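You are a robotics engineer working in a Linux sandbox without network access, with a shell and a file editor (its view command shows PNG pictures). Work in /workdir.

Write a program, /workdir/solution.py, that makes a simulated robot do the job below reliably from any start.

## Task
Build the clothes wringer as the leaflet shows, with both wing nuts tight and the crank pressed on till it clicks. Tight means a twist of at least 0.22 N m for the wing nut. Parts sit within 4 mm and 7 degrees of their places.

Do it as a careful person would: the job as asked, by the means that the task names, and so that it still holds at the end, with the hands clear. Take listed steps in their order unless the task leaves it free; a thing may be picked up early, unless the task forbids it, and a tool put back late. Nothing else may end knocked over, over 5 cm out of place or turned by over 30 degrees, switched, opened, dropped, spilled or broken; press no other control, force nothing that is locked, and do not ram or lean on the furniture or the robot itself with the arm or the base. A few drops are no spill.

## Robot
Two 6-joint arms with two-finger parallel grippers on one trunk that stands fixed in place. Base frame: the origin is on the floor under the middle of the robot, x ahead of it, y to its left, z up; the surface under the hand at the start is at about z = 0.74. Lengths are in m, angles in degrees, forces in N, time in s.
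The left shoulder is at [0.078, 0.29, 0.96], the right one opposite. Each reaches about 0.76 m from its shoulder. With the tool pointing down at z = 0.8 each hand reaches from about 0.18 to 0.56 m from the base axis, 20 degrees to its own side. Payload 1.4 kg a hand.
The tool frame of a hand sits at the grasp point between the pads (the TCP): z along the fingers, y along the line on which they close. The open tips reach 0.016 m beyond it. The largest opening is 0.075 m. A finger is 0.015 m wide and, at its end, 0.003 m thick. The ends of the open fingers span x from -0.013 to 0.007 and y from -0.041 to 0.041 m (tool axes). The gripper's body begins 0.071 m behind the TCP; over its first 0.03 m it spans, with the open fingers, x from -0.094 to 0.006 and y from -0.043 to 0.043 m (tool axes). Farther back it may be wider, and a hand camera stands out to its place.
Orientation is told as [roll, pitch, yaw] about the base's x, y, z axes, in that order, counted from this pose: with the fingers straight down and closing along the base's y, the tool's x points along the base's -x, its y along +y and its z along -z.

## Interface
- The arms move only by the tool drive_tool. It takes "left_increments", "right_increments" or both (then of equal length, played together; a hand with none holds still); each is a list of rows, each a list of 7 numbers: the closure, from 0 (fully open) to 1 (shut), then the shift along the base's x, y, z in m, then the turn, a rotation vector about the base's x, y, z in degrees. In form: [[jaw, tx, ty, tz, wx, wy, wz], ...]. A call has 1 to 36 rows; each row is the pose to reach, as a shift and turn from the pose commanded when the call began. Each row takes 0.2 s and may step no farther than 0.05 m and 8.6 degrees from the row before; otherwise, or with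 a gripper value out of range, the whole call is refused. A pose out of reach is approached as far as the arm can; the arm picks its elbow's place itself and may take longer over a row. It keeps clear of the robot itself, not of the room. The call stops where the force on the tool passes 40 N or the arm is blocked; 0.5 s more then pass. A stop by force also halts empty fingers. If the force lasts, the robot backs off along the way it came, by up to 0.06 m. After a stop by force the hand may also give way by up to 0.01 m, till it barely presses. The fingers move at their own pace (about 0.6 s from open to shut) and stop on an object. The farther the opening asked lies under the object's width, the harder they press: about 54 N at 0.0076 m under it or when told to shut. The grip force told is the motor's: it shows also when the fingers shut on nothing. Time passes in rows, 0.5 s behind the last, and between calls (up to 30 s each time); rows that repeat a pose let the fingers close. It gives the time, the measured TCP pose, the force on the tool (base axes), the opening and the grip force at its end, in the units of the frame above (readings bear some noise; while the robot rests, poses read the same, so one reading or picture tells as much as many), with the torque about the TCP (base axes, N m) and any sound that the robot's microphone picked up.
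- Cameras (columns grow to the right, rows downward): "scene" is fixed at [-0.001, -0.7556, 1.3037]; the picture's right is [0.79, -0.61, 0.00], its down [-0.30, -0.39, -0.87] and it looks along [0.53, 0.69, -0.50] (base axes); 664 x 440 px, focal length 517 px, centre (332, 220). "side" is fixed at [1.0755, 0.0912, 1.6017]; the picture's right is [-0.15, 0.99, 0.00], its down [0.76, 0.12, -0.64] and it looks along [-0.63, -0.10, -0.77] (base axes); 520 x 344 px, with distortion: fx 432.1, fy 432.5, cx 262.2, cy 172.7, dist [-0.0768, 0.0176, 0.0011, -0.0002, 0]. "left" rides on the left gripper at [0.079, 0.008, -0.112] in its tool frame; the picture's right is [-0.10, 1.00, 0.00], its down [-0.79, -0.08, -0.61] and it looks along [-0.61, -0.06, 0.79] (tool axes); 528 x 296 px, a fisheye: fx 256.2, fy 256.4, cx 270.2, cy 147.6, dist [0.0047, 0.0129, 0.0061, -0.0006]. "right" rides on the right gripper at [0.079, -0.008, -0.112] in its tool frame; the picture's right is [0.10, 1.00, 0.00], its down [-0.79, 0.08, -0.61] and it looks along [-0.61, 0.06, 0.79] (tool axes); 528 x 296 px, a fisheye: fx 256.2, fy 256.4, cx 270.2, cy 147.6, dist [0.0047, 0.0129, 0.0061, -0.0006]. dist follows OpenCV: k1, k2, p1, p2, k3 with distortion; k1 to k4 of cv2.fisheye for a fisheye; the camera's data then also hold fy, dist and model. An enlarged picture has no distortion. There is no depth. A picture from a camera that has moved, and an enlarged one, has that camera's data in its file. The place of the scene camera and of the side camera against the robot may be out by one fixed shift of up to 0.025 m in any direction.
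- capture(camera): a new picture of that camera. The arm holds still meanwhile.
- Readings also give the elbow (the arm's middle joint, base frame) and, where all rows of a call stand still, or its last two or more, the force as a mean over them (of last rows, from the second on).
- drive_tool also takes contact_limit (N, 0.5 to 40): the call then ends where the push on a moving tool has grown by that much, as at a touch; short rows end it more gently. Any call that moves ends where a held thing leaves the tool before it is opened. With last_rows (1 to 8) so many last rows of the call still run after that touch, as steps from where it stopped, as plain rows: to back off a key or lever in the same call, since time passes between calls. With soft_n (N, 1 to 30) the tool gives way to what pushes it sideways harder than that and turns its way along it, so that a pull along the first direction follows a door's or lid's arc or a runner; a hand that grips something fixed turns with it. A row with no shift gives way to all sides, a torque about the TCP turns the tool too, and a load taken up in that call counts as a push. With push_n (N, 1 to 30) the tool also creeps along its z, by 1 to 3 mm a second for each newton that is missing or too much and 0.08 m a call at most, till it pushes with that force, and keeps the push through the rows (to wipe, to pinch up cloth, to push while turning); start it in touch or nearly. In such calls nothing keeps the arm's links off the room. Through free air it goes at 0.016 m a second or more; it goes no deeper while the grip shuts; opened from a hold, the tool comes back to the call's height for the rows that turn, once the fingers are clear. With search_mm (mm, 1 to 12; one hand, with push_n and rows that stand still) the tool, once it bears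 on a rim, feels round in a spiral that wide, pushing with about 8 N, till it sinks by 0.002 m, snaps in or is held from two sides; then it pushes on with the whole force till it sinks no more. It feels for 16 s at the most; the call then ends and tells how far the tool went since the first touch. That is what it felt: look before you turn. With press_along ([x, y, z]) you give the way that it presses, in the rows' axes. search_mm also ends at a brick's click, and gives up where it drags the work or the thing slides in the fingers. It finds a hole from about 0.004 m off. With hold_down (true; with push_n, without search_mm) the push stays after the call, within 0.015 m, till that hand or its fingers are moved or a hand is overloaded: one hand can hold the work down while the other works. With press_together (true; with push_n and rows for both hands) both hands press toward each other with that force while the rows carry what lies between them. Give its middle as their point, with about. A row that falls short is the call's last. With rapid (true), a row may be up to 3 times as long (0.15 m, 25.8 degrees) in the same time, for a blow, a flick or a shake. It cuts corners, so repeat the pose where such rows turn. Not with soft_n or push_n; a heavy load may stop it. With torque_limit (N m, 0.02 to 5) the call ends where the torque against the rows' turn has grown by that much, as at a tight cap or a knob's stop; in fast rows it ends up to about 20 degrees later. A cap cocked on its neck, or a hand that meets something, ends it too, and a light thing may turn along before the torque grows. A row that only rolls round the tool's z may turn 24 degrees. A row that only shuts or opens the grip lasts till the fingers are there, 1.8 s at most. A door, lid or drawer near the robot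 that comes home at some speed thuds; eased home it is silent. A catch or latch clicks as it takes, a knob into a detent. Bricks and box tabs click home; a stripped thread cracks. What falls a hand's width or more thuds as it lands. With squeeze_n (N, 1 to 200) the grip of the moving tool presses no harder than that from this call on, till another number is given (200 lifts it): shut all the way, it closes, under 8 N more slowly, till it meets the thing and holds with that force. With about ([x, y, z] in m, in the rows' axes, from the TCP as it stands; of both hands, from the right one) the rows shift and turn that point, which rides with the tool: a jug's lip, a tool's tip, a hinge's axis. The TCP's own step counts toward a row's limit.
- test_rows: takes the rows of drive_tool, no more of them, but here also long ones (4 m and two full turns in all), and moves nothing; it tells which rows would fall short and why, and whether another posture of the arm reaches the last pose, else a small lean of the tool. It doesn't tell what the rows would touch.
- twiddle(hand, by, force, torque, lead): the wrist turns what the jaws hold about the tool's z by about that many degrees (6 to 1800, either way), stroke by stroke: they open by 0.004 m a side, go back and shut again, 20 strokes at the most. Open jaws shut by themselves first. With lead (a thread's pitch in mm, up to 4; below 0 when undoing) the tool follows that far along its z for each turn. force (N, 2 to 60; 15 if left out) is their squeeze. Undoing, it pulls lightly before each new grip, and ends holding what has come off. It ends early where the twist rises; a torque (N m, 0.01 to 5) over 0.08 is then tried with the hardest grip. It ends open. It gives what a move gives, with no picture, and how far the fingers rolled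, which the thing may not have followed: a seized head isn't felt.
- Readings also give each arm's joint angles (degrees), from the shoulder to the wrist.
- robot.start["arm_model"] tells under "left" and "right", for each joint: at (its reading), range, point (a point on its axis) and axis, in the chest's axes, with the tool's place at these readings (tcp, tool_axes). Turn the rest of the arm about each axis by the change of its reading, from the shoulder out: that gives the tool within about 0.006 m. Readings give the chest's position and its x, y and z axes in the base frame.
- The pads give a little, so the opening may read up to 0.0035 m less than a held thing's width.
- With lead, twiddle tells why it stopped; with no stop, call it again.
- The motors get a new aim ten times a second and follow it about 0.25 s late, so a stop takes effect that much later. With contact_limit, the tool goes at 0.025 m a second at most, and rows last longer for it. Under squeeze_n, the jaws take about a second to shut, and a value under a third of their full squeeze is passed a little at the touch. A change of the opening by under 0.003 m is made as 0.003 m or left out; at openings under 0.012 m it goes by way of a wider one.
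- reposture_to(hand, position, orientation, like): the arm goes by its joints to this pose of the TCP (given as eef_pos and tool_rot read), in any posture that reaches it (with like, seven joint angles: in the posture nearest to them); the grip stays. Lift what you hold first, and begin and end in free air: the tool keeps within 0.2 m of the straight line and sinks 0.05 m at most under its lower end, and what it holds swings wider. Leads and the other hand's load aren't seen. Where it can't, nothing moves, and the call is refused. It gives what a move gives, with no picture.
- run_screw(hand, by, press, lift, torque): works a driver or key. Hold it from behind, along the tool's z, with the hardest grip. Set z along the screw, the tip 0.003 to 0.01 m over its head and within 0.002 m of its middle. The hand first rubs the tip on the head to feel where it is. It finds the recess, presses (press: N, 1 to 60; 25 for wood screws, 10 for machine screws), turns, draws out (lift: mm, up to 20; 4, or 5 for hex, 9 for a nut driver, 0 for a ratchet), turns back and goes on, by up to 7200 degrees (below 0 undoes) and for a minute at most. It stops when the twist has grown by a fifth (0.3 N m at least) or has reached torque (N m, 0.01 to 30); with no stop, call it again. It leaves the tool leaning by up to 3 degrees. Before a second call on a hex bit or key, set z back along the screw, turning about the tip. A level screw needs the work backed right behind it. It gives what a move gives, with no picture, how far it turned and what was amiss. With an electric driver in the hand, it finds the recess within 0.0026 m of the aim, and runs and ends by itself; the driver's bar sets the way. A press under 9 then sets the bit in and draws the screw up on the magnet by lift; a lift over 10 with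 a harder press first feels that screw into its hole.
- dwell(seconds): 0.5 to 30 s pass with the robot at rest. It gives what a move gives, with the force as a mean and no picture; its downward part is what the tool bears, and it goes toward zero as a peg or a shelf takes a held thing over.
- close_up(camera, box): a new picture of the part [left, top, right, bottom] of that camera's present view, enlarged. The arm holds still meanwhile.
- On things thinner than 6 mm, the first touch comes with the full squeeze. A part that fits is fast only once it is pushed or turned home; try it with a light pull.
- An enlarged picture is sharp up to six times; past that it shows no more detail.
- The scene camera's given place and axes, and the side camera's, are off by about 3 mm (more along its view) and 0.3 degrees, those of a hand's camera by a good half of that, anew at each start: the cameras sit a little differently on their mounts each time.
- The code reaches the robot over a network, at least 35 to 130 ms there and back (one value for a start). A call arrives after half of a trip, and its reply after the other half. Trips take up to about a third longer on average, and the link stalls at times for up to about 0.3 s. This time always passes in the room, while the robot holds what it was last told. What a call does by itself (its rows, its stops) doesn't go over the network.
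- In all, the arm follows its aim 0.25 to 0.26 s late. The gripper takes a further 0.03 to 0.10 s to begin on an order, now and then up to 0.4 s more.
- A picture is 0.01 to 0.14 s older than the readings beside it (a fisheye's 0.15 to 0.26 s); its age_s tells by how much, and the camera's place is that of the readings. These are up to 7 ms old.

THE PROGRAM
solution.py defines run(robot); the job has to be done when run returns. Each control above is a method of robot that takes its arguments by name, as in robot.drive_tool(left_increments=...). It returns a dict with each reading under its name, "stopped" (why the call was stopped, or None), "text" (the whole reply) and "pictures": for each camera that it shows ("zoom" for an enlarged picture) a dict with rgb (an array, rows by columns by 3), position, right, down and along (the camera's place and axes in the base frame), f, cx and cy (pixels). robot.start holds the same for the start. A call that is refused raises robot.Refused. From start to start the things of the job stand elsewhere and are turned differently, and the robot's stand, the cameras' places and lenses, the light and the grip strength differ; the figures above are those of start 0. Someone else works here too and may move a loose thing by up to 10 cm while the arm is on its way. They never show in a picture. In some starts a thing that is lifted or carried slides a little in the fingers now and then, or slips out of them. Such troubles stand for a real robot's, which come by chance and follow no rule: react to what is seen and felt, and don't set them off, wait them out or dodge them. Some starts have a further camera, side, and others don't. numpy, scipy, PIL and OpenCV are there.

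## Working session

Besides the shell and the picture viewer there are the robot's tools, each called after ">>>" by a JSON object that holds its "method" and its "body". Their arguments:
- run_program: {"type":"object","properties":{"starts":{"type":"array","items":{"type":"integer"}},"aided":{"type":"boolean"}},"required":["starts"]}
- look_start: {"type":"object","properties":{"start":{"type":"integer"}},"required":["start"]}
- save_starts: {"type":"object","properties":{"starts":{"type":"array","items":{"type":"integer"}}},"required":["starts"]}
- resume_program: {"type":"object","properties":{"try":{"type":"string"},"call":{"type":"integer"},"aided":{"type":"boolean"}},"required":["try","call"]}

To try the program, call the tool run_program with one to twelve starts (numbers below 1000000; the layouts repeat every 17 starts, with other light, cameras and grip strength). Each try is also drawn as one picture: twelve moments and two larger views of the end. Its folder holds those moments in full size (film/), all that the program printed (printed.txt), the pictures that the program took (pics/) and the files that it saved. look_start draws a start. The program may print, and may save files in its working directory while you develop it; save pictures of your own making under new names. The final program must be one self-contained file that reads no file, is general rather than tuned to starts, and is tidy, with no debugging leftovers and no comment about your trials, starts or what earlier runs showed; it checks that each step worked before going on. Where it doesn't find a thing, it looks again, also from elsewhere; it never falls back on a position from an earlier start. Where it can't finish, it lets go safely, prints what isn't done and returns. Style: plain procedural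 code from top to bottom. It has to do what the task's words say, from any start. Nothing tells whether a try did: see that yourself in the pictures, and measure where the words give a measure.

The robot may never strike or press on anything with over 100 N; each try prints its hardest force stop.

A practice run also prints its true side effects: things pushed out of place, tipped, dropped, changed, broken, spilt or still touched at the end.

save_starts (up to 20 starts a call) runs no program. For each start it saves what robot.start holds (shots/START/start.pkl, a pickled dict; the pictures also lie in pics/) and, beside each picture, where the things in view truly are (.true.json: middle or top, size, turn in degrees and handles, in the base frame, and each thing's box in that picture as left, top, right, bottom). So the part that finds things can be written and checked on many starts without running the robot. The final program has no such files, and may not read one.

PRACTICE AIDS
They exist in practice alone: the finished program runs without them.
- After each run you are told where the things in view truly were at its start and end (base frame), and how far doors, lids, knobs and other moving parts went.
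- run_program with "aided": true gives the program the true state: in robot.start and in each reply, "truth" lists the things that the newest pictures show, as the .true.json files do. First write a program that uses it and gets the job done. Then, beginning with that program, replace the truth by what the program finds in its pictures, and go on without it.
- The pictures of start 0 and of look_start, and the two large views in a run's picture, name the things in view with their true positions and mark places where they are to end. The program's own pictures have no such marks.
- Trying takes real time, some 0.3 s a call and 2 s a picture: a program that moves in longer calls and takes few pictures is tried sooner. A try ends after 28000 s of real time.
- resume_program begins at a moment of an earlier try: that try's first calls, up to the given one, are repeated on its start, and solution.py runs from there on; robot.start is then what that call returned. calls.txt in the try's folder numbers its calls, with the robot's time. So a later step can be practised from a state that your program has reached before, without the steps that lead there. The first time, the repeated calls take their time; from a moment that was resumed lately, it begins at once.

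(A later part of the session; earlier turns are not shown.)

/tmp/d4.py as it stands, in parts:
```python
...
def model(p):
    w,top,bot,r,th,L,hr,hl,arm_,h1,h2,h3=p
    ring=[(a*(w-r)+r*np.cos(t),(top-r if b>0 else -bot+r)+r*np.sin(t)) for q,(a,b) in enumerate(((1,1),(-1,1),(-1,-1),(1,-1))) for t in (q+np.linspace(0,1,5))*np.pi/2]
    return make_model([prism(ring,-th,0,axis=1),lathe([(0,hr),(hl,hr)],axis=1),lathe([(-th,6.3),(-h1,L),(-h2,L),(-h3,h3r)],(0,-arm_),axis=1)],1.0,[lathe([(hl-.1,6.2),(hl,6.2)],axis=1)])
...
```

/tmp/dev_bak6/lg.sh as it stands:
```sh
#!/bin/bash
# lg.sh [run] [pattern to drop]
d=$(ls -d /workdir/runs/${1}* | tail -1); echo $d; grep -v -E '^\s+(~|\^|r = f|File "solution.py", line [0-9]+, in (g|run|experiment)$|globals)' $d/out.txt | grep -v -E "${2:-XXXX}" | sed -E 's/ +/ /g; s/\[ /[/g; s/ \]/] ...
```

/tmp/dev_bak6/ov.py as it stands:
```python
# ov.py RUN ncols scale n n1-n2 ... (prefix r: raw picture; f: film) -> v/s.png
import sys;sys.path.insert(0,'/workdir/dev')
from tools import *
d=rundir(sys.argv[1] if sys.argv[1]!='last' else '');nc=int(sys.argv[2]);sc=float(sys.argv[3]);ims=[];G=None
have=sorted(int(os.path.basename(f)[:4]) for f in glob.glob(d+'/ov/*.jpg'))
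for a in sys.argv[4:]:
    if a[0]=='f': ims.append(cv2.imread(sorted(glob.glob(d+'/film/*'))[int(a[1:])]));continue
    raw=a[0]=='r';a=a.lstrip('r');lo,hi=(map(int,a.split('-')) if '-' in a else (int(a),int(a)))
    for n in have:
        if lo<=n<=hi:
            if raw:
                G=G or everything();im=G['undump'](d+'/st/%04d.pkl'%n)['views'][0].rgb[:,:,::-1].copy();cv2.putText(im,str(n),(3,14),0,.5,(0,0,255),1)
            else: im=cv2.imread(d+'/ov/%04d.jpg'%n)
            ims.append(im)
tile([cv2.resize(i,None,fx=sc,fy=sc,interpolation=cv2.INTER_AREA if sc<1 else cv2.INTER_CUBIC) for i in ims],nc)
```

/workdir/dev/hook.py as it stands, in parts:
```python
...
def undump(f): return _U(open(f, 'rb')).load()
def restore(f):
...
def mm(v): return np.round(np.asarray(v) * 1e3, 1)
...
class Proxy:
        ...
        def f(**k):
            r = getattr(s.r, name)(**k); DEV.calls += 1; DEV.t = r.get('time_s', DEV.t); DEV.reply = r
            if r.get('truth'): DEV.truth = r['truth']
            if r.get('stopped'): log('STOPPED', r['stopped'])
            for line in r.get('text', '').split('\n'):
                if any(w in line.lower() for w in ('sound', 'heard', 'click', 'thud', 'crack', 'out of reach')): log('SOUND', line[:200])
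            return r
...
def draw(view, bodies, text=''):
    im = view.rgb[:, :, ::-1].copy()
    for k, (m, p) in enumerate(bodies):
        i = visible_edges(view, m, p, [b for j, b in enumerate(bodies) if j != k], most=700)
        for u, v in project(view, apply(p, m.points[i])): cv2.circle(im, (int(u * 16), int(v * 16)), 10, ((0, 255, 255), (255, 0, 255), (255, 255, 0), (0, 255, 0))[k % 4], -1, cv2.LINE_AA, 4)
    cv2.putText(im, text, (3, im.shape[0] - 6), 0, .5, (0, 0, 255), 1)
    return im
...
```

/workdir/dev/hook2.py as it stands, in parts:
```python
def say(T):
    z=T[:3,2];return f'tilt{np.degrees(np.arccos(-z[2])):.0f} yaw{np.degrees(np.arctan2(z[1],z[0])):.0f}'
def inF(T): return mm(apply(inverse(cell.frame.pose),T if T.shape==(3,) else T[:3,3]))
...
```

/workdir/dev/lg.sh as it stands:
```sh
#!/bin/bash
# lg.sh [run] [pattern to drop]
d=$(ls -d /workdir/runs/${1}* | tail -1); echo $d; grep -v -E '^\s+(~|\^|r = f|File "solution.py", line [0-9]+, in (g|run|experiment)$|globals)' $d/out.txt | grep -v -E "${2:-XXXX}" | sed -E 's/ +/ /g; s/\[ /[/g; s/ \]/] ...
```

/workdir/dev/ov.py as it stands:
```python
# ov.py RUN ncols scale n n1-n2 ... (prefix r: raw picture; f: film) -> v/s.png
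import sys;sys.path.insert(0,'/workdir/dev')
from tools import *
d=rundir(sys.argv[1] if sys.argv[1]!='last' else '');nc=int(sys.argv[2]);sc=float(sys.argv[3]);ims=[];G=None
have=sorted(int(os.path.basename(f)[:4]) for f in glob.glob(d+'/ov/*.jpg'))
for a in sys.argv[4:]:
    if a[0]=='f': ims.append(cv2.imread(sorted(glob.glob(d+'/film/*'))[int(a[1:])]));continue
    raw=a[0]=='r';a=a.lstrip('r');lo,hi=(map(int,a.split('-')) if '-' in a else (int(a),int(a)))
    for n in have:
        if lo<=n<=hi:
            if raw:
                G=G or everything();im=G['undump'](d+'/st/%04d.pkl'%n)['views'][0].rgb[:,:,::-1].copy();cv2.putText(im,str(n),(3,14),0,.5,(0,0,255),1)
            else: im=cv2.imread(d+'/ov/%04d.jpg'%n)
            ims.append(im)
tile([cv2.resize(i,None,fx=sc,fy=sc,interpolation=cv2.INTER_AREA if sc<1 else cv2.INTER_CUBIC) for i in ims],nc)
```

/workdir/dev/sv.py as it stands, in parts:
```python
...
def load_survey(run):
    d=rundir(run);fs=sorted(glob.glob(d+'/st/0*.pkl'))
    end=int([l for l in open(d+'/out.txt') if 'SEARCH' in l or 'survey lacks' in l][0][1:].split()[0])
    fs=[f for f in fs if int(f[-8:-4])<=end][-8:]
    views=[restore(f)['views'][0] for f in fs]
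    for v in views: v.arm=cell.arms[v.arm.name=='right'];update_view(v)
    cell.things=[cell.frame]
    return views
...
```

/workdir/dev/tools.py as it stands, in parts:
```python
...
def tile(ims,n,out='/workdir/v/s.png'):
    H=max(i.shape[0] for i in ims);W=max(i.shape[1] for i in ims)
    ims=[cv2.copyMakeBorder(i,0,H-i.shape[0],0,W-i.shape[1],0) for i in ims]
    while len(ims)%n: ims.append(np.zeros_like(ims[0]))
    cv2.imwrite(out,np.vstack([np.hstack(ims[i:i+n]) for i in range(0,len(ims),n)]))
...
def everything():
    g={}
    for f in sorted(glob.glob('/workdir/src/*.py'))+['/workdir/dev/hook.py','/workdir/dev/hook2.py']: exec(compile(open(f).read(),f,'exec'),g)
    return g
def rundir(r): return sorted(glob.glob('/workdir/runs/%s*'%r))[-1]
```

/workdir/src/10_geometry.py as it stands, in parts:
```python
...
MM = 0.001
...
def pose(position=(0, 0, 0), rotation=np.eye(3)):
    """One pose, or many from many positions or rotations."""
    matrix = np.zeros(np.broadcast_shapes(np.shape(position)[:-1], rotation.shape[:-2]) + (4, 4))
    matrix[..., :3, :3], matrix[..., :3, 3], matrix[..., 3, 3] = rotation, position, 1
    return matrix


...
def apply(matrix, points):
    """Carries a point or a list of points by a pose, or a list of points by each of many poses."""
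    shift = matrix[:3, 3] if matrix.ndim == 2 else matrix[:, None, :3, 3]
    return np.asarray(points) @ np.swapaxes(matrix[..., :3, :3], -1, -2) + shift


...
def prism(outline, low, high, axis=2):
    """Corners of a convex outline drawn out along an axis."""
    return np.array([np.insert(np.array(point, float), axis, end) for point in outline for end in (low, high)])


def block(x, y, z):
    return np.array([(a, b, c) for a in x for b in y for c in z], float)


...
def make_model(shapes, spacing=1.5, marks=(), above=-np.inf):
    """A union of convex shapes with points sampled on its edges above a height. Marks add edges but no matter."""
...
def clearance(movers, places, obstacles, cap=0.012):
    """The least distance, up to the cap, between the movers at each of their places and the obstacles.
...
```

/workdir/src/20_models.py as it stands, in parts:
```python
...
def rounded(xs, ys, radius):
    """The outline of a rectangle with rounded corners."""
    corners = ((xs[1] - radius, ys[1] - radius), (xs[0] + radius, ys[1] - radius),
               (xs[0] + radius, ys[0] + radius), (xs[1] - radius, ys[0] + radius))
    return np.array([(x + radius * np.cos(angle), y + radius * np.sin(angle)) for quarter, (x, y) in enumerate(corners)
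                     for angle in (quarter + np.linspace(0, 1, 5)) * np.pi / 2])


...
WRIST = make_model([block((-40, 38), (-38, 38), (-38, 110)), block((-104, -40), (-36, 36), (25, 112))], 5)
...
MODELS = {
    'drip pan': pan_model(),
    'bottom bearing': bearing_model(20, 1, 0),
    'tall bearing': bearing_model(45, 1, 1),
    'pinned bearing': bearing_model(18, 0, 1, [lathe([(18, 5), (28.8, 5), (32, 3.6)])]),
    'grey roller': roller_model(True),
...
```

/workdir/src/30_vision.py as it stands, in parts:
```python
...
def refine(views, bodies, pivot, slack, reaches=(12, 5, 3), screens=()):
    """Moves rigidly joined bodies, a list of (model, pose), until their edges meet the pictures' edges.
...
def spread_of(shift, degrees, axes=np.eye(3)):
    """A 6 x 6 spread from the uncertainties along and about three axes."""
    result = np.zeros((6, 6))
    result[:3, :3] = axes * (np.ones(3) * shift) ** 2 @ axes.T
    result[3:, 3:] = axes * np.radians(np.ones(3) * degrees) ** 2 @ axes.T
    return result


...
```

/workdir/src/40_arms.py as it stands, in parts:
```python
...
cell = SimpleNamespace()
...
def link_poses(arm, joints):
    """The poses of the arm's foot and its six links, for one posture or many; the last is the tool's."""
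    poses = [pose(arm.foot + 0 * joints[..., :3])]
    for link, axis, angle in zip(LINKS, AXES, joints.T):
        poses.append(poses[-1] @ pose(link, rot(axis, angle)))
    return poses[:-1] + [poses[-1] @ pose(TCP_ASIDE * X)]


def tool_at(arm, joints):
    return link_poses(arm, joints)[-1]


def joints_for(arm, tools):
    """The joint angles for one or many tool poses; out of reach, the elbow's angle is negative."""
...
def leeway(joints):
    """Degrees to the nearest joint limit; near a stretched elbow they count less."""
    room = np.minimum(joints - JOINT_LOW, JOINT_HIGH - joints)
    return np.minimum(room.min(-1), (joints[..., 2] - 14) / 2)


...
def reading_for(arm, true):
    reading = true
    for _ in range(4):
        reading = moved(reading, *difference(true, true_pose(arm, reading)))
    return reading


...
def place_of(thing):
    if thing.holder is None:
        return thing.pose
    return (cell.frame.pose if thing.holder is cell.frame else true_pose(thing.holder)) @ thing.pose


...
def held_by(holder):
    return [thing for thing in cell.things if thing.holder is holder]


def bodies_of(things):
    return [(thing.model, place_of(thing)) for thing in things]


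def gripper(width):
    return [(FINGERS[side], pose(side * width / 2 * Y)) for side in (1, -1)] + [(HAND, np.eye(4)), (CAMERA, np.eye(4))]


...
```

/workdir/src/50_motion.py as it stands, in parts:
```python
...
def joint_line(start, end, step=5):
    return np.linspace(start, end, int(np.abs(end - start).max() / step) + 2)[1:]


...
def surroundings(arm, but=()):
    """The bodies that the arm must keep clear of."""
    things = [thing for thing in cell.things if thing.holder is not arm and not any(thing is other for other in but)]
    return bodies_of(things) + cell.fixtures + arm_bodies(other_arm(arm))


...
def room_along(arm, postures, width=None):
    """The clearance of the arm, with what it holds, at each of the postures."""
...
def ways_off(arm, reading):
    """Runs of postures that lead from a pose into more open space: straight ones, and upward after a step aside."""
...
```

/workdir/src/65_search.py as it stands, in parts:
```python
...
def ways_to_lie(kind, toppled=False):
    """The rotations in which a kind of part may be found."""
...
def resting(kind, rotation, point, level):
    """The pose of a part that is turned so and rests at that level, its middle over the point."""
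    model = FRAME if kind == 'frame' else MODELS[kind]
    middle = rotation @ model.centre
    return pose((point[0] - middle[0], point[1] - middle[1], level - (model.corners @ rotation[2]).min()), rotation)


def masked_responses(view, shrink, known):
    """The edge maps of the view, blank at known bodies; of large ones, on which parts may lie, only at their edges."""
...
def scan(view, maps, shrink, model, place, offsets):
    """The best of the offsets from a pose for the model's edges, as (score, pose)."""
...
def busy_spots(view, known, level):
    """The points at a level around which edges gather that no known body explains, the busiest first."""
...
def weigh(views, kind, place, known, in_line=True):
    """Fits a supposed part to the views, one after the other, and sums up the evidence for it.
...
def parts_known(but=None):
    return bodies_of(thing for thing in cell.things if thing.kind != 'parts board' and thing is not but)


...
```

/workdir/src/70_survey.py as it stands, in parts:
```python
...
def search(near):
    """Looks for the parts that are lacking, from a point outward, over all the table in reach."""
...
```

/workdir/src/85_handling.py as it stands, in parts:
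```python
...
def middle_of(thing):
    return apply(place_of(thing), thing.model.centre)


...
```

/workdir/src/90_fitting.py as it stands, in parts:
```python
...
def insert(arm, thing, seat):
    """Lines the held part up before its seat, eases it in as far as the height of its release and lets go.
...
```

```bash
cd /workdir; grep -o '"name": "[^"]*spring[^}]*' shots/6/pics/*scene*.true.json | cut -c1-250; cat > /tmp/sv3.py <<'EOF'
import sys;sys.path.insert(0,'/workdir/dev')
from sv import *
views=load_survey(sys.argv[1]);before=views[2:4]+views[6:8]
ck=undump(sorted(glob.glob(rundir(sys.argv[1])+'/st/ck*'))[0])['cell']
cell.things=[cell.frame]+[t for t in ck['things'] if t.kind not in ('frame','spring')]
known=parts_known()
steps = np.arange(-15, 16, 1.5) * MM
ims=[]
for view in before:
    maps = masked_responses(view, 3, known)
    im=[]
    for spot in busy_spots(view, known, cell.table + 0.02):
        scans = sorted([scan(view, maps, 3, MODELS['spring'], resting('spring', r, spot, cell.table + 0.006), block(steps, steps, (0,))) for r in ways_to_lie('spring')],key=lambda e:-e[0])[:3]
        fs=[weigh([view] + [o for o in before if o is not view], 'spring', p, known) for s,p in scans]
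        print(inF(spot),[f'{s:.2f}: e{f.evidence:.0f} s{f.score:.2f} n{f.sightings} lean{np.degrees(np.arccos(abs(f.place[2,2]))):.0f}' for (s,p),f in zip(scans,fs)])
        im.append((MODELS['spring'],max(fs,key=lambda f:f.evidence).place))
    print();ims.append(draw(view,im))
tile(ims,2)
EOF
python3 /tmp/sv3.py 041_start23
```

```text
"name": "coil spring", "centre": [0.261, -0.085, 0.755], "size": [0.017, 0.017, 0.031], "yaw": -125.0, "tilt": 0, "foot_top_z": [0.74, 0.771], "box": [207, 217, 219, 237]
"name": "coil spring", "centre": [0.417, -0.041, 0.755], "size": [0.017, 0.017, 0.031], "yaw": 35.0, "tilt": 61, "foot_top_z": [0.737, 0.773], "box": [283, 194, 301, 209]
[-165.6  207.9   19.3] ['0.30: e-16 s0.00 n0 lean90', '0.30: e-24 s0.00 n0 lean90', '0.29: e-12 s0.00 n0 lean90']
[-254.5   15.6   19.2] ['0.22: e56 s0.58 n3 lean3', '0.22: e-7 s0.00 n0 lean58', '0.22: e-3 s0.00 n0 lean0']
[-191.2   35.2   19.3] ['0.27: e-19 s0.00 n0 lean58', '0.27: e-21 s0.00 n0 lean58', '0.27: e-18 s0.00 n0 lean58']
[-71.3   7.   19.3] ['0.19: e0 s0.00 n0 lean58', '0.19: e0 s0.00 n0 lean58', '0.18: e15 s0.73 n3 lean53']
[-66.6 -24.7  19.3] ['0.19: e-2 s0.00 n0 lean58', '0.19: e-2 s0.00 n0 lean58', '0.18: e6 s0.59 n1 lean57']
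[-102.9   57.9   19.3] ['0.27: e15 s0.48 n3 lean53', '0.27: e-8 s0.00 n0 lean0', '0.26: e-9 s0.00 n0 lean0']

[-249.6    6.2   19.2] ['0.42: e62 s0.60 n3 lean3', '0.41: e59 s0.60 n3 lean3', '0.40: e53 s0.58 n3 lean3']
[-71.8  15.4  19.3] ['0.19: e0 s0.00 n0 lean58', '0.19: e0 s0.00 n0 lean58', '0.18: e14 s0.75 n2 lean57']
[-93.2 111.5  19.3] ['0.29: e-10 s0.00 n0 lean58', '0.27: e-6 s0.00 n0 lean58', '0.27: e-8 s0.00 n0 lean58']
[-103.8   55.2   19.3] ['0.28: e25 s0.59 n3 lean56', '0.27: e24 s0.54 n3 lean55', '0.27: e26 s0.60 n3 lean55']
[-69.6 -30.3  19.3] ['0.19: e0 s0.00 n0 lean58', '0.19: e0 s0.00 n0 lean58', '0.18: e0 s0.00 n0 lean58']

[-99.8  36.   19.3] ['0.27: e0 s0.00 n0 lean58', '0.26: e0 s0.00 n0 lean58', '0.25: e0 s0.00 n0 lean58']
[  -6.9 -165.8   19.3] ['0.29: e-8 s0.00 n0 lean58', '0.29: e-6 s0.00 n0 lean90', '0.29: e-11 s0.00 n0 lean58']
[-236.7 -155.9   19.3] ['0.32: e-4 s0.00 n0 lean0', '0.32: e-4 s0.00 n0 lean0', '0.30: e-1 s0.00 n0 lean0']
[ -56.  -163.8   19.3] ['0.27: e-5 s0.00 n0 lean0', '0.27: e-2 s0.42 n1 lean58', '0.27: e-4 s0.00 n0 lean58']
[-191.8 -238.8   19.3] ['0.27: e-17 s0.00 n0 lean58', '0.26: e-21 s0.00 n0 lean0', '0.26: e-20 s0.00 n0 lean0']
[-159.9 -153.5   19.3] ['0.36: e-14 s0.00 n0 lean90', '0.36: e-10 s0.00 n0 lean90', '0.35: e-8 s0.00 n0 lean90']
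[-227.6 -188.1   19.3] ['0.31: e-16 s0.00 n0 lean90', '0.31: e-13 s0.00 n0 lean90', '0.30: e-17 s0.00 n0 lean90']
[-113.8 -220.2   19.3] ['0.28: e-9 s0.00 n0 lean58', '0.26: e-10 s0.00 n0 lean58', '0.23: e-11 s0.00 n0 lean58']
[-71.8 -30.3  19.3] ['0.21: e13 s0.81 n2 lean54', '0.21: e7 s0.79 n1 lean57', '0.20: e3 s0.54 n1 lean63']
[ -92.7 -151.    19.3] ['0.24: e0 s0.00 n0 lean0', '0.24: e0 s0.00 n0 lean0', '0.22: e0 s0.00 n0 lean0']
[-170.9 -221.4   19.3] ['0.28: e-23 s0.00 n0 lean0', '0.27: e-22 s0.00 n0 lean0', '0.26: e-24 s0.00 n0 lean0']
[-132.9 -228.2   19.3] ['0.26: e-9 s0.00 n0 lean58', '0.24: e-8 s0.00 n0 lean58', '0.24: e-11 s0.00 n0 lean58']

[-244.9    6.5   19.2] ['0.43: e57 s0.60 n3 lean4', '0.42: e59 s0.60 n3 lean2', '0.42: e54 s0.60 n3 lean4']
[-154.6  215.3   19.3] ['0.26: e-9 s0.00 n0 lean58', '0.26: e-6 s0.00 n0 lean58', '0.26: e-11 s0.44 n1 lean56']
[-103.1   43.9   19.3] ['0.27: e0 s0.00 n0 lean58', '0.26: e0 s0.00 n0 lean58', '0.26: e0 s0.00 n0 lean58']
[-235.1  115.2   19.2] ['0.25: e-11 s0.00 n0 lean58', '0.25: e-14 s0.00 n0 lean58', '0.24: e-11 s0.00 n0 lean58']
[-223.5  -38.1   19.3] ['0.31: e-13 s0.00 n0 lean90', '0.30: e-5 s0.00 n0 lean90', '0.30: e-11 s0.00 n0 lean90']
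[-213.1  -44.2   19.3] ['0.31: e-11 s0.00 n0 lean90', '0.30: e-11 s0.00 n0 lean90', '0.30: e-9 s0.00 n0 lean90']
[-71.7 -16.5  19.3] ['0.20: e10 s0.65 n2 lean59', '0.20: e12 s0.85 n2 lean54', '0.19: e0 s0.00 n0 lean58']
[-71.5  24.8  19.3] ['0.20: e0 s0.00 n0 lean90', '0.20: e-0 s0.00 n0 lean58', '0.20: e0 s0.00 n0 lean58']
[-139.1 -112.6   19.3] ['0.18: e-1 s0.00 n0 lean0', '0.18: e-8 s0.00 n0 lean58', '0.18: e-3 s0.00 n0 lean0']
[-218.6  -79.5   19.3] ['0.29: e-9 s0.00 n0 lean90', '0.28: e-7 s0.00 n0 lean90', '0.27: e-8 s0.00 n0 lean90']
[-238.9  -86.7   19.3] ['0.29: e-14 s0.00 n0 lean90', '0.29: e-16 s0.00 n0 lean90', '0.28: e-10 s0.00 n0 lean90']
[-212.1  -98.6   19.3] ['0.22: e-20 s0.00 n0 lean0', '0.22: e-23 s0.00 n0 lean90', '0.22: e-21 s0.00 n0 lean0']
```

View /workdir/v/s.png

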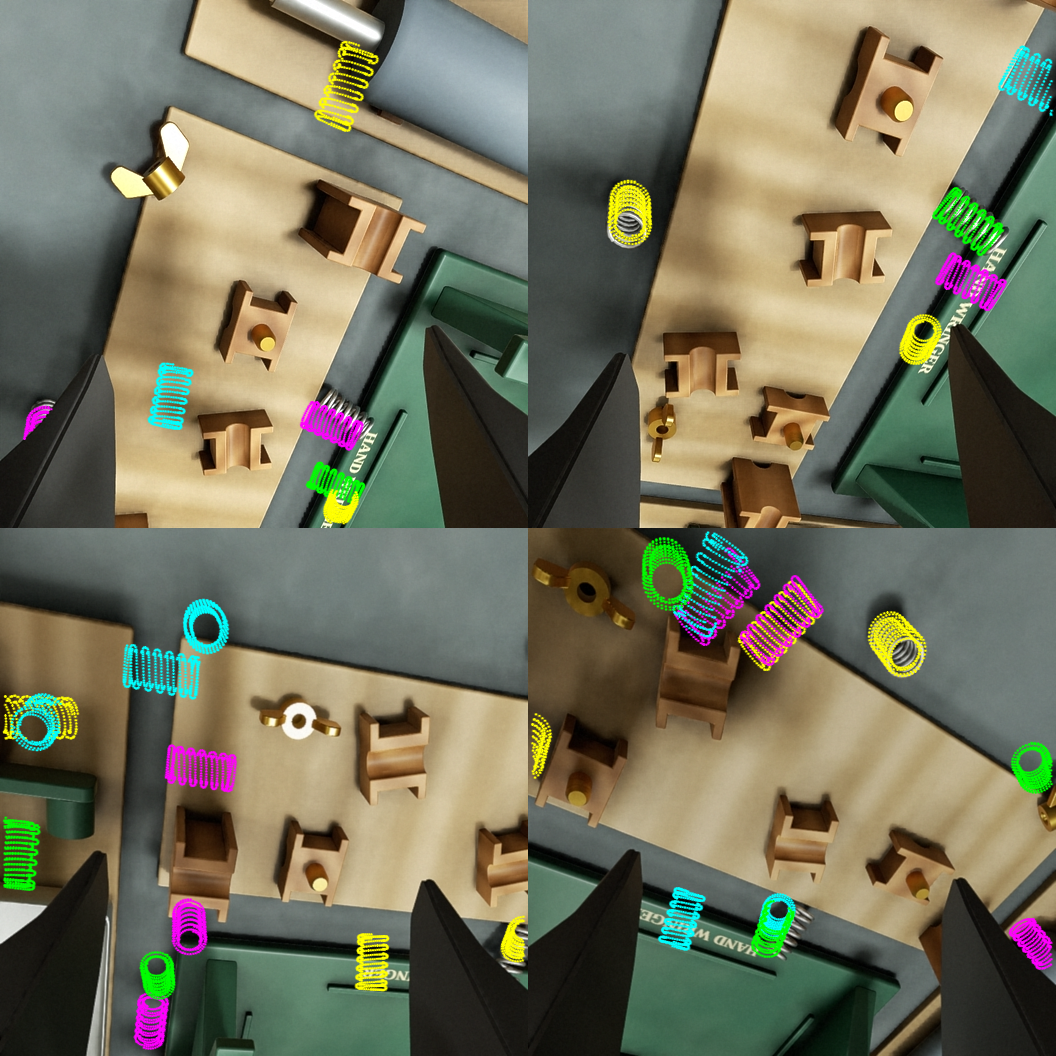

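```bash
cd /workdir; cat > dev/stat.py <<'EOF'
# stat.py RUNPREFIX... : fit statistics per kind in take (first looks), split by outcome
import sys,glob,re,collections
R=collections.defaultdict(list)
for p in sys.argv[1:]:
  for d in sorted(glob.glob(f'/workdir/runs/{p}*')):
    cur=None
    for l in open(d+'/out.txt'):
        m=re.search(r'TAKE (\w) ([a-z ]+) \[',l)
        if m: cur=[m[2],{}];continue
        if cur:
            m=re.search(r'^\[(\d+) .* fit (\w) ([a-z ]+) ([\d.]+) n(\d+) x(\d+) e(-?\d+)',l)
            if m:
                if m[3]==cur[0]: cur[1][m[1]]=max(cur[1].get(m[1],(-999,)),(int(m[7]),float(m[4]),int(m[5])))
            elif 'took' in l: R[cur[0],'ok']+=list(cur[1].values());cur=None
            elif 'REPLAN' in l: R[cur[0],'replan']+=list(cur[1].values());cur=None
            elif not l.startswith('['): R[cur[0],'fail']+=list(cur[1].values());cur=None
for k in sorted(R):
    v=sorted(R[k],key=lambda e:e[1]);print(k,len(v),' '.join(f'{s:.2f}/e{e}' for e,s,n in v[:9]),'.. med',v[len(v)//2] if v else '')
EOF
python3 dev/stat.py 038 041; dev/lg.sh 041_start25 " settle " | cut -c1-150 | awk '/survey lacks/,0' | head -60
```

```text
('bottom bearing', 'fail') 5 0.41/e-5 0.54/e19 0.56/e19 0.71/e81 0.73/e80 .. med (19, 0.56, 149)
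('bottom bearing', 'ok') 58 0.53/e29 0.53/e23 0.57/e36 0.58/e24 0.64/e54 0.66/e36 0.66/e52 0.66/e51 0.67/e59 .. med (68, 0.71, 237)
('bottom bearing', 'replan') 12 0.50/e14 0.55/e29 0.58/e39 0.64/e40 0.69/e64 0.69/e34 0.70/e58 0.70/e59 0.70/e74 .. med (58, 0.7, 208)
('bridge', 'ok') 10 0.71/e36 0.76/e66 0.80/e55 0.82/e77 0.84/e66 0.86/e51 0.88/e40 0.90/e72 0.90/e80 .. med (51, 0.86, 117)
('cream roller', 'ok') 5 0.84/e54 0.87/e51 0.87/e44 0.87/e52 0.90/e47 .. med (44, 0.87, 98)
('drip pan', 'fail') 15 0.62/e35 0.62/e11 0.65/e46 0.66/e55 0.68/e50 0.69/e47 0.71/e55 0.73/e60 0.77/e71 .. med (60, 0.73, 207)
('drip pan', 'ok') 29 0.82/e93 0.82/e89 0.83/e63 0.83/e73 0.83/e70 0.83/e94 0.84/e78 0.84/e99 0.84/e94 .. med (109, 0.86, 248)
('drip pan', 'replan') 5 0.62/e28 0.69/e39 0.70/e51 0.76/e49 0.80/e48 .. med (51, 0.7, 192)
('feed board', 'ok') 6 0.68/e37 0.77/e42 0.80/e34 0.81/e53 0.84/e47 0.85/e58 .. med (53, 0.81, 137)
('grey roller', 'fail') 16 0.43/e1 0.56/e15 0.60/e16 0.62/e13 0.62/e18 0.64/e20 0.65/e22 0.67/e14 0.68/e24 .. med (24, 0.68, 95)
('grey roller', 'ok') 24 0.75/e39 0.75/e38 0.77/e34 0.79/e36 0.80/e43 0.81/e40 0.81/e41 0.83/e41 0.84/e42 .. med (44, 0.86, 100)
('grey roller', 'replan') 7 0.68/e24 0.72/e19 0.72/e24 0.74/e30 0.74/e30 0.82/e48 0.86/e43 .. med (30, 0.74, 112)
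('pinned bearing', 'ok') 10 0.64/e49 0.64/e36 0.68/e46 0.68/e48 0.70/e35 0.71/e73 0.72/e77 0.72/e75 0.73/e71 .. med (73, 0.71, 254)
('spring', 'fail') 1 0.05/e-100 .. med (-100, 0.05, 292)
('spring', 'ok') 10 0.53/e50 0.53/e51 0.53/e49 0.53/e49 0.53/e51 0.54/e52 0.55/e56 0.56/e58 0.57/e65 .. med (52, 0.54, 313)
('tall bearing', 'fail') 8 0.21/e-69 0.31/e-49 0.36/e-34 0.42/e-4 0.46/e9 0.78/e25 0.82/e13 0.87/e23 .. med (9, 0.46, 270)
('tall bearing', 'ok') 16 0.71/e81 0.72/e83 0.73/e90 0.73/e88 0.74/e112 0.74/e112 0.75/e115 0.76/e75 0.76/e130 .. med (130, 0.76, 379)
('tall bearing', 'replan') 3 0.78/e79 0.82/e73 0.84/e63 .. med (73, 0.82, 182)
('wing nut', 'fail') 4 0.62/e24 0.63/e25 0.64/e26 0.64/e24 .. med (26, 0.64, 121)
('wing nut', 'ok') 11 0.67/e36 0.68/e36 0.69/e32 0.70/e35 0.71/e42 0.71/e40 0.72/e38 0.72/e37 0.73/e43 .. med (40, 0.71, 139)
[57 136s] survey lacks []
[57 136s] == CK survey wall 297 cpu 80
[58 148s] TAKE r drip pan [-0.1 -248. 21.7] w1 tilt29 yaw-1 [49.6 40. 16.]
[61 153s] fit r drip pan 0.85 n233 x2 e100 [-0.3 0.9 -2.1] [-0.6 -0.7 -0.5]
[63 155s] fit r drip pan 0.84 n240 x3 e99 [2. -3.3 -0.3] [-0.3 -0.1 -0.7]
[65 157s] fit r drip pan 0.83 n229 x2 e94 [0.2 0.6 -0.] [-0.1 -0.2 -0.1]
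[66 158s] took 2.6 [0. -0.3 1.] [0.1 0. 0.]
[68 160s] fit r drip pan 0.79 n208 x5 e76 [-0.7 1.2 -0.6] [0.1 0. 0.2]
[68 160s] INSERT r drip pan [0. 0. 12.5] h1 tilt31 yaw73
[70 169s] fit r drip pan 0.66 n61 x359 e-105 [-6.8 -10.3 -16.5] [-1.3 -0.9 -1.6]
[70 169s] fit r drip pan 0.67 n60 x11 e12 BOLD [-6. -10.8 -16.8] [-0.8 -0. 0.3]
[71 169s] fit r drip pan 0.20 n24 x5 e-7 [-9.8 9.1 5.9] [-12.4 2. -1.8]
[71 169s] PUT_AWAY
drip pan: the drip pan is not seen in the hand
[74 181s] RECOVER
[82 190s] fit l frame 0.76 n128 x1 e43 [-0.8 -1.4 -0.7] [-0. 0.2 -0.]
[82 190s] SEARCH
[85 196s] fit r frame 0.72 n171 x0 e51 [1.9 0.5 -0.1] [-0.1 -0.1 -0.]
[87 199s] fit r frame 0.73 n132 x4 e39 [-2.6 -4.7 0.3] [-0.7 -0.2 0.]
[87 199s] TAKE r drip pan [1.1 -244.3 18.7] w1 tilt50 yaw-1 [49.6 60. 16.]
[91 214s] fit r drip pan 0.82 n152 x19 e55 [-9.6 3.6 -20.8] [-0.4 0.6 -0.8]
[93 216s] fit r drip pan 0.79 n152 x37 e44 [0.7 5.3 -2.9] [-0.7 -0.2 0.6]
[93 216s] fit r drip pan 0.82 n142 x2 e56 BOLD [-6.7 5.5 -0.1] [1.2 0.4 1.3]
drip pan: the right arm fell short of its goal
[95 219s] RECOVER
[103 229s] fit l frame 0.75 n155 x0 e51 [-0.2 -0.5 -0.7] [0. 0.1 -0.]
[104 235s] TAKE r drip pan [-4.7 -238.3 4.9] w1 tilt50 yaw-1 [49.6 60. 16.]
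[107 237s] fit r drip pan 0.87 n130 x5 e57 [-0.1 5.9 3.9] [0.1 0.1 3.3]
[109 240s] fit r drip pan 0.88 n164 x86 e47 [2.6 8.1 -0.8] [-0.1 -0.2 -0.2]
[109 240s] fit r drip pan 0.89 n167 x3 e78 BOLD [6.3 8.6 -1.6] [0.3 -0.3 -0.3]
drip pan: the right arm fell short of its goal
[111 243s] RECOVER
[119 252s] fit l frame 0.75 n154 x0 e51 [-0. -0.2 -0.3] [-0. 0.1 0.1]
[120 258s] TAKE r drip pan [-1.2 -228.3 5.9] w1 tilt40 yaw1 [49.6 -60. 16.]
[123 262s] fit r drip pan 0.62 n206 x15 e35 [2.3 -4.9 17.1] [0.3 0.3 1.1]
[123 262s] fit r drip pan 0.52 n129 x26 e4 BOLD [25.1 -12.4 24.7] [-0.1 4. 4.5]
[125 264s] fit r drip pan 0.57 n184 x62 e7 [0.4 -8.6 -7.6] [-0.1 1.3 -0.1]
[125 264s] fit r drip pan 0.68 n203 x7 e50 BOLD [9.1 0.8 -11.1] [-3.4 1.4 0.]
drip pan: the right arm fell short of its goal
[127 268s] RECOVER
[135 277s] fit l frame 0.75 n153 x0 e50 [0.7 -0. -0.3] [0.1 0. 0.1]
[136 282s] TAKE r drip pan [8.8 -232. 7.5] w1 tilt49 yaw-0 [49.6 60. 16.]
[139 285s] fit r drip pan 0.73 n134 x37 e30 [-9.1 14.1 21.6] [1.6 0.2 1.4]
[139 285s] fit r drip pan 0.80 n136 x12 e48 BOLD [-3.2 15.9 19.7] [2.5 0.8 2.8]
[140 287s] REPLAN
[140 287s] TAKE r drip pan [4. -220.3 25.7] w1 tilt49 yaw4 [-49.6 -60. 16.]
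[143 294s] fit r drip pan 0.69 n186 x34 e39 [13.4 16.5 -13.8] [0.6 1.1 -2.8]
[143 294s] fit r drip pan 0.62 n202 x13 e36 BOLD [-21.8 9.8 -1.] [-1.4 3.2 -4.4]
[144 296s] REPLAN
[144 296s] TAKE r drip pan [14. -209.6 16.6] w1 tilt48 yaw2 [49.6 -40. 16.]
[147 301s] fit r drip pan 0.60 n208 x23 e29 [-5.2 -11.4 5.7] [1. -0.6 5.6]
[147 301s] fit r drip pan 0.70 n192 x7 e51 BOLD [4.4 -11.6 7.8] [-0.7 -4.6 0.6]
[149 304s] fit r drip pan 0.62 n184 x25 e28 [-1.4 1.2 -2.3] [0.7 -1. 0.1]
[149 304s] fit r drip pan 0.52 n196 x9 e16 BOLD [-4.9 -6. -13.7] [-0.3 2. -3.2]
[151 306s] fit r drip pan 0.60 n150 x22 e20 [-0.2 -4.2 -0.5] [0.2 -0.1 -0.1]
[151 306s] fit r drip pan 0.76 n154 x8 e49 BOLD [2.6 -3.6 -3.2] [0.5 7.4 0.5]
[152 308s] REPLAN
[152 308s] TAKE r drip pan [16.5 -220.1 24.] w1 tilt46 yaw3 [49.6 -40. 16.]
[155 314s] fit r drip pan 0.71 n196 x7 e55 [2. 1.6 4.5] [-0.4 -0.5 3.6]
[157 315s] fit r drip pan 0.60 n188 x13 e29 [1.6 -1.1 -5.5] [0.1 0.1 0.1]
```

```bash
cd /workdir; python3 dev/ov.py 041_start25 4 0.7 61 65 68 70 71 91 93 107
```

```text
(no output)
```

View /workdir/v/s.png

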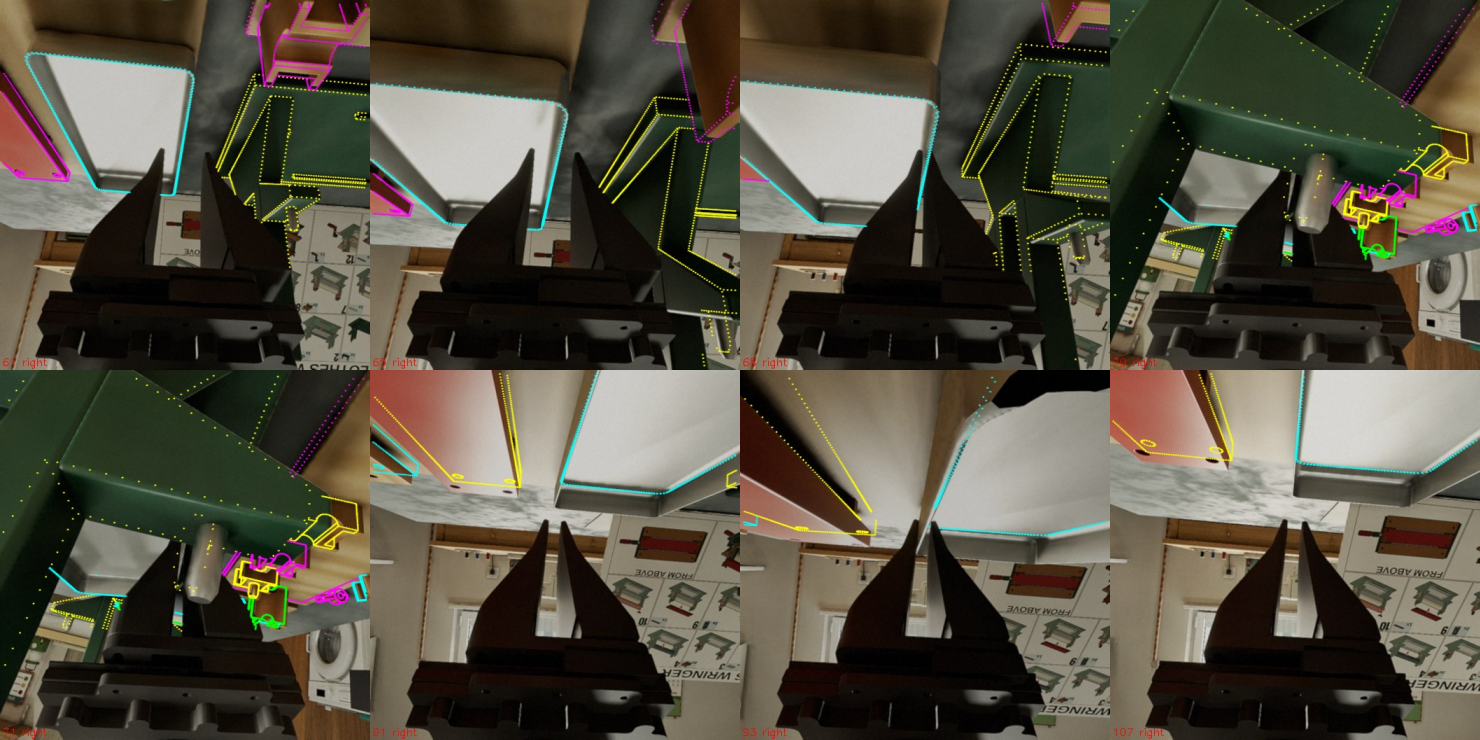

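```bash
cd /workdir; cat > /tmp/pan.py <<'EOF'
import sys;sys.path.insert(0,'/workdir/dev')
from tools import *
g=everything();globals().update(g)
def pan(inset,z,r=5,rim=22):
    ring = rounded((-50, 50), (-100, 100), 8)
    inner = ring * (49.2 / 50, 99.2 / 100)
    walls = [prism([ring[k - 1], ring[k], inner[k], inner[k - 1]], 1, rim) for k in range(len(ring))]
    m=make_model(walls + [prism(ring, 0, 1)], 2.5, above=20)
    f=make_model([prism(rounded((-50+inset, 50-inset), (-100+inset, 100-inset), r), -5, z)],2.5,above=z-.01)
    for k in 'points tangents first second lengths sharp'.split(): setattr(m,k,np.concatenate([getattr(m,k),getattr(f,k)]))
    return m
S=[]
for run in '038_start2 038_start4 038_start9 041_start17 041_start18 041_start19 041_start23 041_start25 041_start26'.split():
    d=rundir(run);L=[l for l in open(d+'/out.txt')]
    a=int([l for l in L if 'TAKE' in l][0][1:].split()[0])
    ns=[int(l[1:].split()[0]) for l in L if ' fit ' in l and 'drip pan' in l and 'BOLD' not in l and float(l.split('drip pan')[1].split()[0])>.78]
    for n in ns[:12:2]:
        v=restore(d+'/st/%04d.pkl'%n)['views'][0];t=[t for t in cell.things if t.kind=='drip pan'][0]
        scr=bodies_of(o for o in cell.things if o is not t);p=place_of(t)
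        S.append((v,p,scr))
print(len(S))
from concurrent.futures import ThreadPoolExecutor
P=[refine([v],[(MODELS['drip pan'],p)],p[:3,3],spread_of(2*MM,1),(6,4,3),scr).motion@p for v,p,scr in S]
for inset,z in [(1,1.2),(2,1.2),(3,1.2),(4,1.2),(5,1.2),(2,2.2),(3,2.2),(4,2.2),(2,3.2),(3,3.2),(1.5,4)]:
    m=pan(inset,z);fs=[refine([v],[(m,p)],p[:3,3],spread_of(1*MM,.5),(4,3),scr) for (v,_,scr),p in zip(S,P)]
    print(inset,z,np.mean([f.score for f in fs]).round(3),np.mean([f.count for f in fs]).round())
m=pan(3,2.2)
tile([draw(v,[(m,p)]) for (v,_,scr),p in list(zip(S,P))[::len(S)//6][:6]],3)
EOF
python3 /tmp/pan.py
```

```text
51
1 1.2 0.75 214.0
2 1.2 0.743 215.0
3 1.2 0.744 221.0
4 1.2 0.736 223.0
5 1.2 0.717 225.0
2 2.2 0.756 218.0
3 2.2 0.744 220.0
4 2.2 0.732 223.0
2 3.2 0.765 218.0
3 3.2 0.757 222.0
1.5 4 0.763 215.0
```

View /workdir/v/s.png

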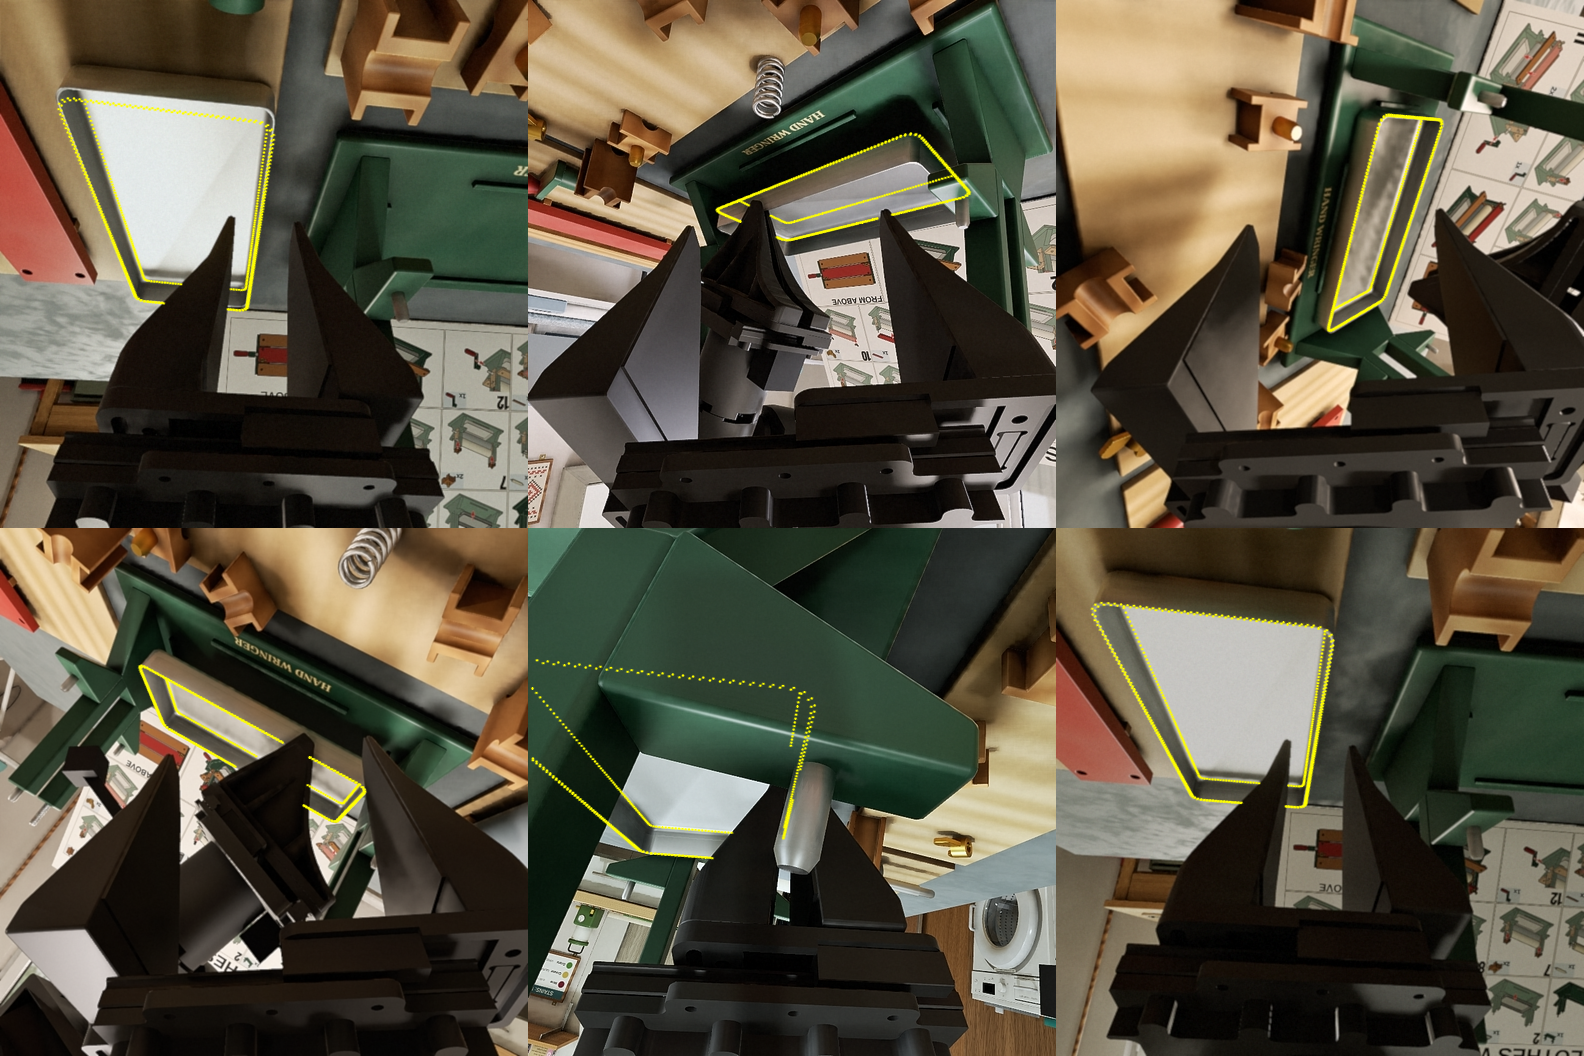

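```bash
cd /workdir; cat /tmp/nw.py; ls runs/041_start26/st/noway*; cat > /tmp/n1.py <<'EOF'
import sys;sys.path.insert(0,'/workdir/dev')
from tools import *
g=everything();globals().update(g)
d=restore(sorted(glob.glob(rundir('041_start26')+'/st/noway*'))[0]);arm,goal=d['arm'],d['goal']
end=joints_for(arm,reading_for(arm,goal));print(arm.joints,end,leeway(end),room_along(arm,[arm.joints,end])*1e3,say(goal),inF(goal))
for run in ways_off(arm,tool_at(arm,end))[1:]: print(mm(run[-1:] and tool_at(arm,run[-1])[:3,3]-tool_at(arm,end)[:3,3]),mm(room_along(arm,joint_line(end,run[-1],4))),leeway(np.array(run)).round())
for name,m in zip('f1 f2 hand cam'.split(),gripper(arm.width)): print(name,mm(clearance([m],goal[None],surroundings(arm),.03)))
print(mm(clearance([(WRIST,np.eye(4))],link_poses(arm,end[None])[4],surroundings(arm),.03)))
d=restore(sorted(glob.glob(rundir('041_start17')+'/st/ck*'))[-1])
for t in held_by(None): print(t.kind,inF(middle_of(t)),Rotation.from_matrix(t.pose[:3,:3]).as_euler('ZYX',degrees=True).round(),mm(apply(t.pose,t.model.corners)[:,2].min()-cell.table))
print(cell.frame.pose[:3,3],[a.sag for a in cell.arms])
EOF
python3 /tmp/n1.py;  python3 dev/ov.py 041_start17 4 0.7 23 25 32 34
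```

```text
import sys,glob;sys.path.insert(0,'/workdir/dev')
from tools import *
g=everything();globals().update(g)
class FR: pass
for f in sys.argv[1:]:
    d=restore(f);arm,goal=d['arm'],d['goal']
    start, end = arm.joints, joints_for(arm, reading_for(arm, goal))
    print(f,arm.name,[t.kind for t in held_by(arm)],start,end,leeway(np.array([start,end])),mm(room_along(arm,[start,end])),inF(true_pose(arm)),inF(goal))
    for e in (start,end):
        for run in ways_off(arm,tool_at(arm,e))[1:]: print('  ',mm(tool_at(arm,run[-1])[:3,3]-tool_at(arm,e)[:3,3]),mm(room_along(arm,run)))
        print()
runs/041_start26/st/noway0050.pkl
runs/041_start26/st/noway0058.pkl
runs/041_start26/st/noway0066.pkl
runs/041_start26/st/noway0074.pkl
runs/041_start26/st/noway0082.pkl
runs/041_start26/st/noway0090.pkl
runs/041_start26/st/noway0098.pkl
runs/041_start26/st/noway0106.pkl
[ -4.54  19.05 108.67  30.55   2.9   -9.23] [ 24.82  52.24  54.75  62.39  19.15 -69.16] 20.37453475952076 [22.51  7.52] tilt20 yaw89 [ 48.7 -42.3  58.4]
[ 0. -0. 40.] [7.6 8.1] [20. 19. 19. 18.]
[ -1.  -18.5  46.4] [ 8.3 -1. ] [20. 20. 20. 19.]
[  0.   0. 100.] [ 7.2  6.1 11.6 15.4 15.9 16.8] [19. 17. 15. 12.]
[-62.6 -31.4  70. ] [ 0.6 -5.9 -5.8 -2.7 -5.1 -3.4] [23. 26. 28. 30.]
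[ -2.2 -40.8 102.1] [ 9.9  2.2 -5.8 -4.2 -0.1] [20. 19. 18. 16.]
[-120.    0.   50.] [-2.2 -5.5 -5.4  1.4 -5.9 -5.7  3.8 12.7 16.1] [26. 30. 34. 38.]
[-180.   -0.  100.] [-4.3 -5.2 -2.6 -1.8  4.8  7.6 12.1 21.7 25.  25.  25. ] [28. 33. 38. 41.]
[-89.4 -44.8 150. ] [ 1.7 -3.6  3.5 -2.  -5.9 -3.5 -2.6 11.4] [24. 26. 28. 23.]
[-89.4 -44.8 250. ] [ 7.6  8.  11.8  8.8  5.3  1.2  4.8 18.5 25.  25.  25. ] [22. 22. 12. -3.]
[-178.8  -89.7  120. ] [-0.3 -5.9 -5.9 -5.4 -4.3 -5.4  6.   5.9 18.6 25.  25.  25.  25. ] [29. 36. 40. 34.]
[-30.   0. 150.] [ 6.3  6.6  7.1 13.7 14.2 15.2 16.9] [26. 24. 19. 13.]
f1 [20.2]
f2 [20.2]
hand [30.]
cam [7.5]
[15.9]
frame [ -0.   -0.  103.4] [0. 0. 0.] 1.2
parts board [-165.8   -7.8   -1.7] [ 0. -3.  0.] -9.3
crank [-179.6 -237.4   21.8] [-68. -89. -22.] 10.7
feed board [-60.7 378.6  24.7] [90. -0. -1.] 18.1
feed board [ -61.1 -430.6   21.5] [90.  1. -1.] 14.7
wing nut [-196.3  139.6   14. ] [-175.   19.   95.] 6.1
[0.56 0.01 0.74] [array([-0.02, -0.11, -0.01, -0.02, -0.18,  0.25]), array([-0.29,  0.27,  0.01, -0.07,  0.28, -0.37])]
```

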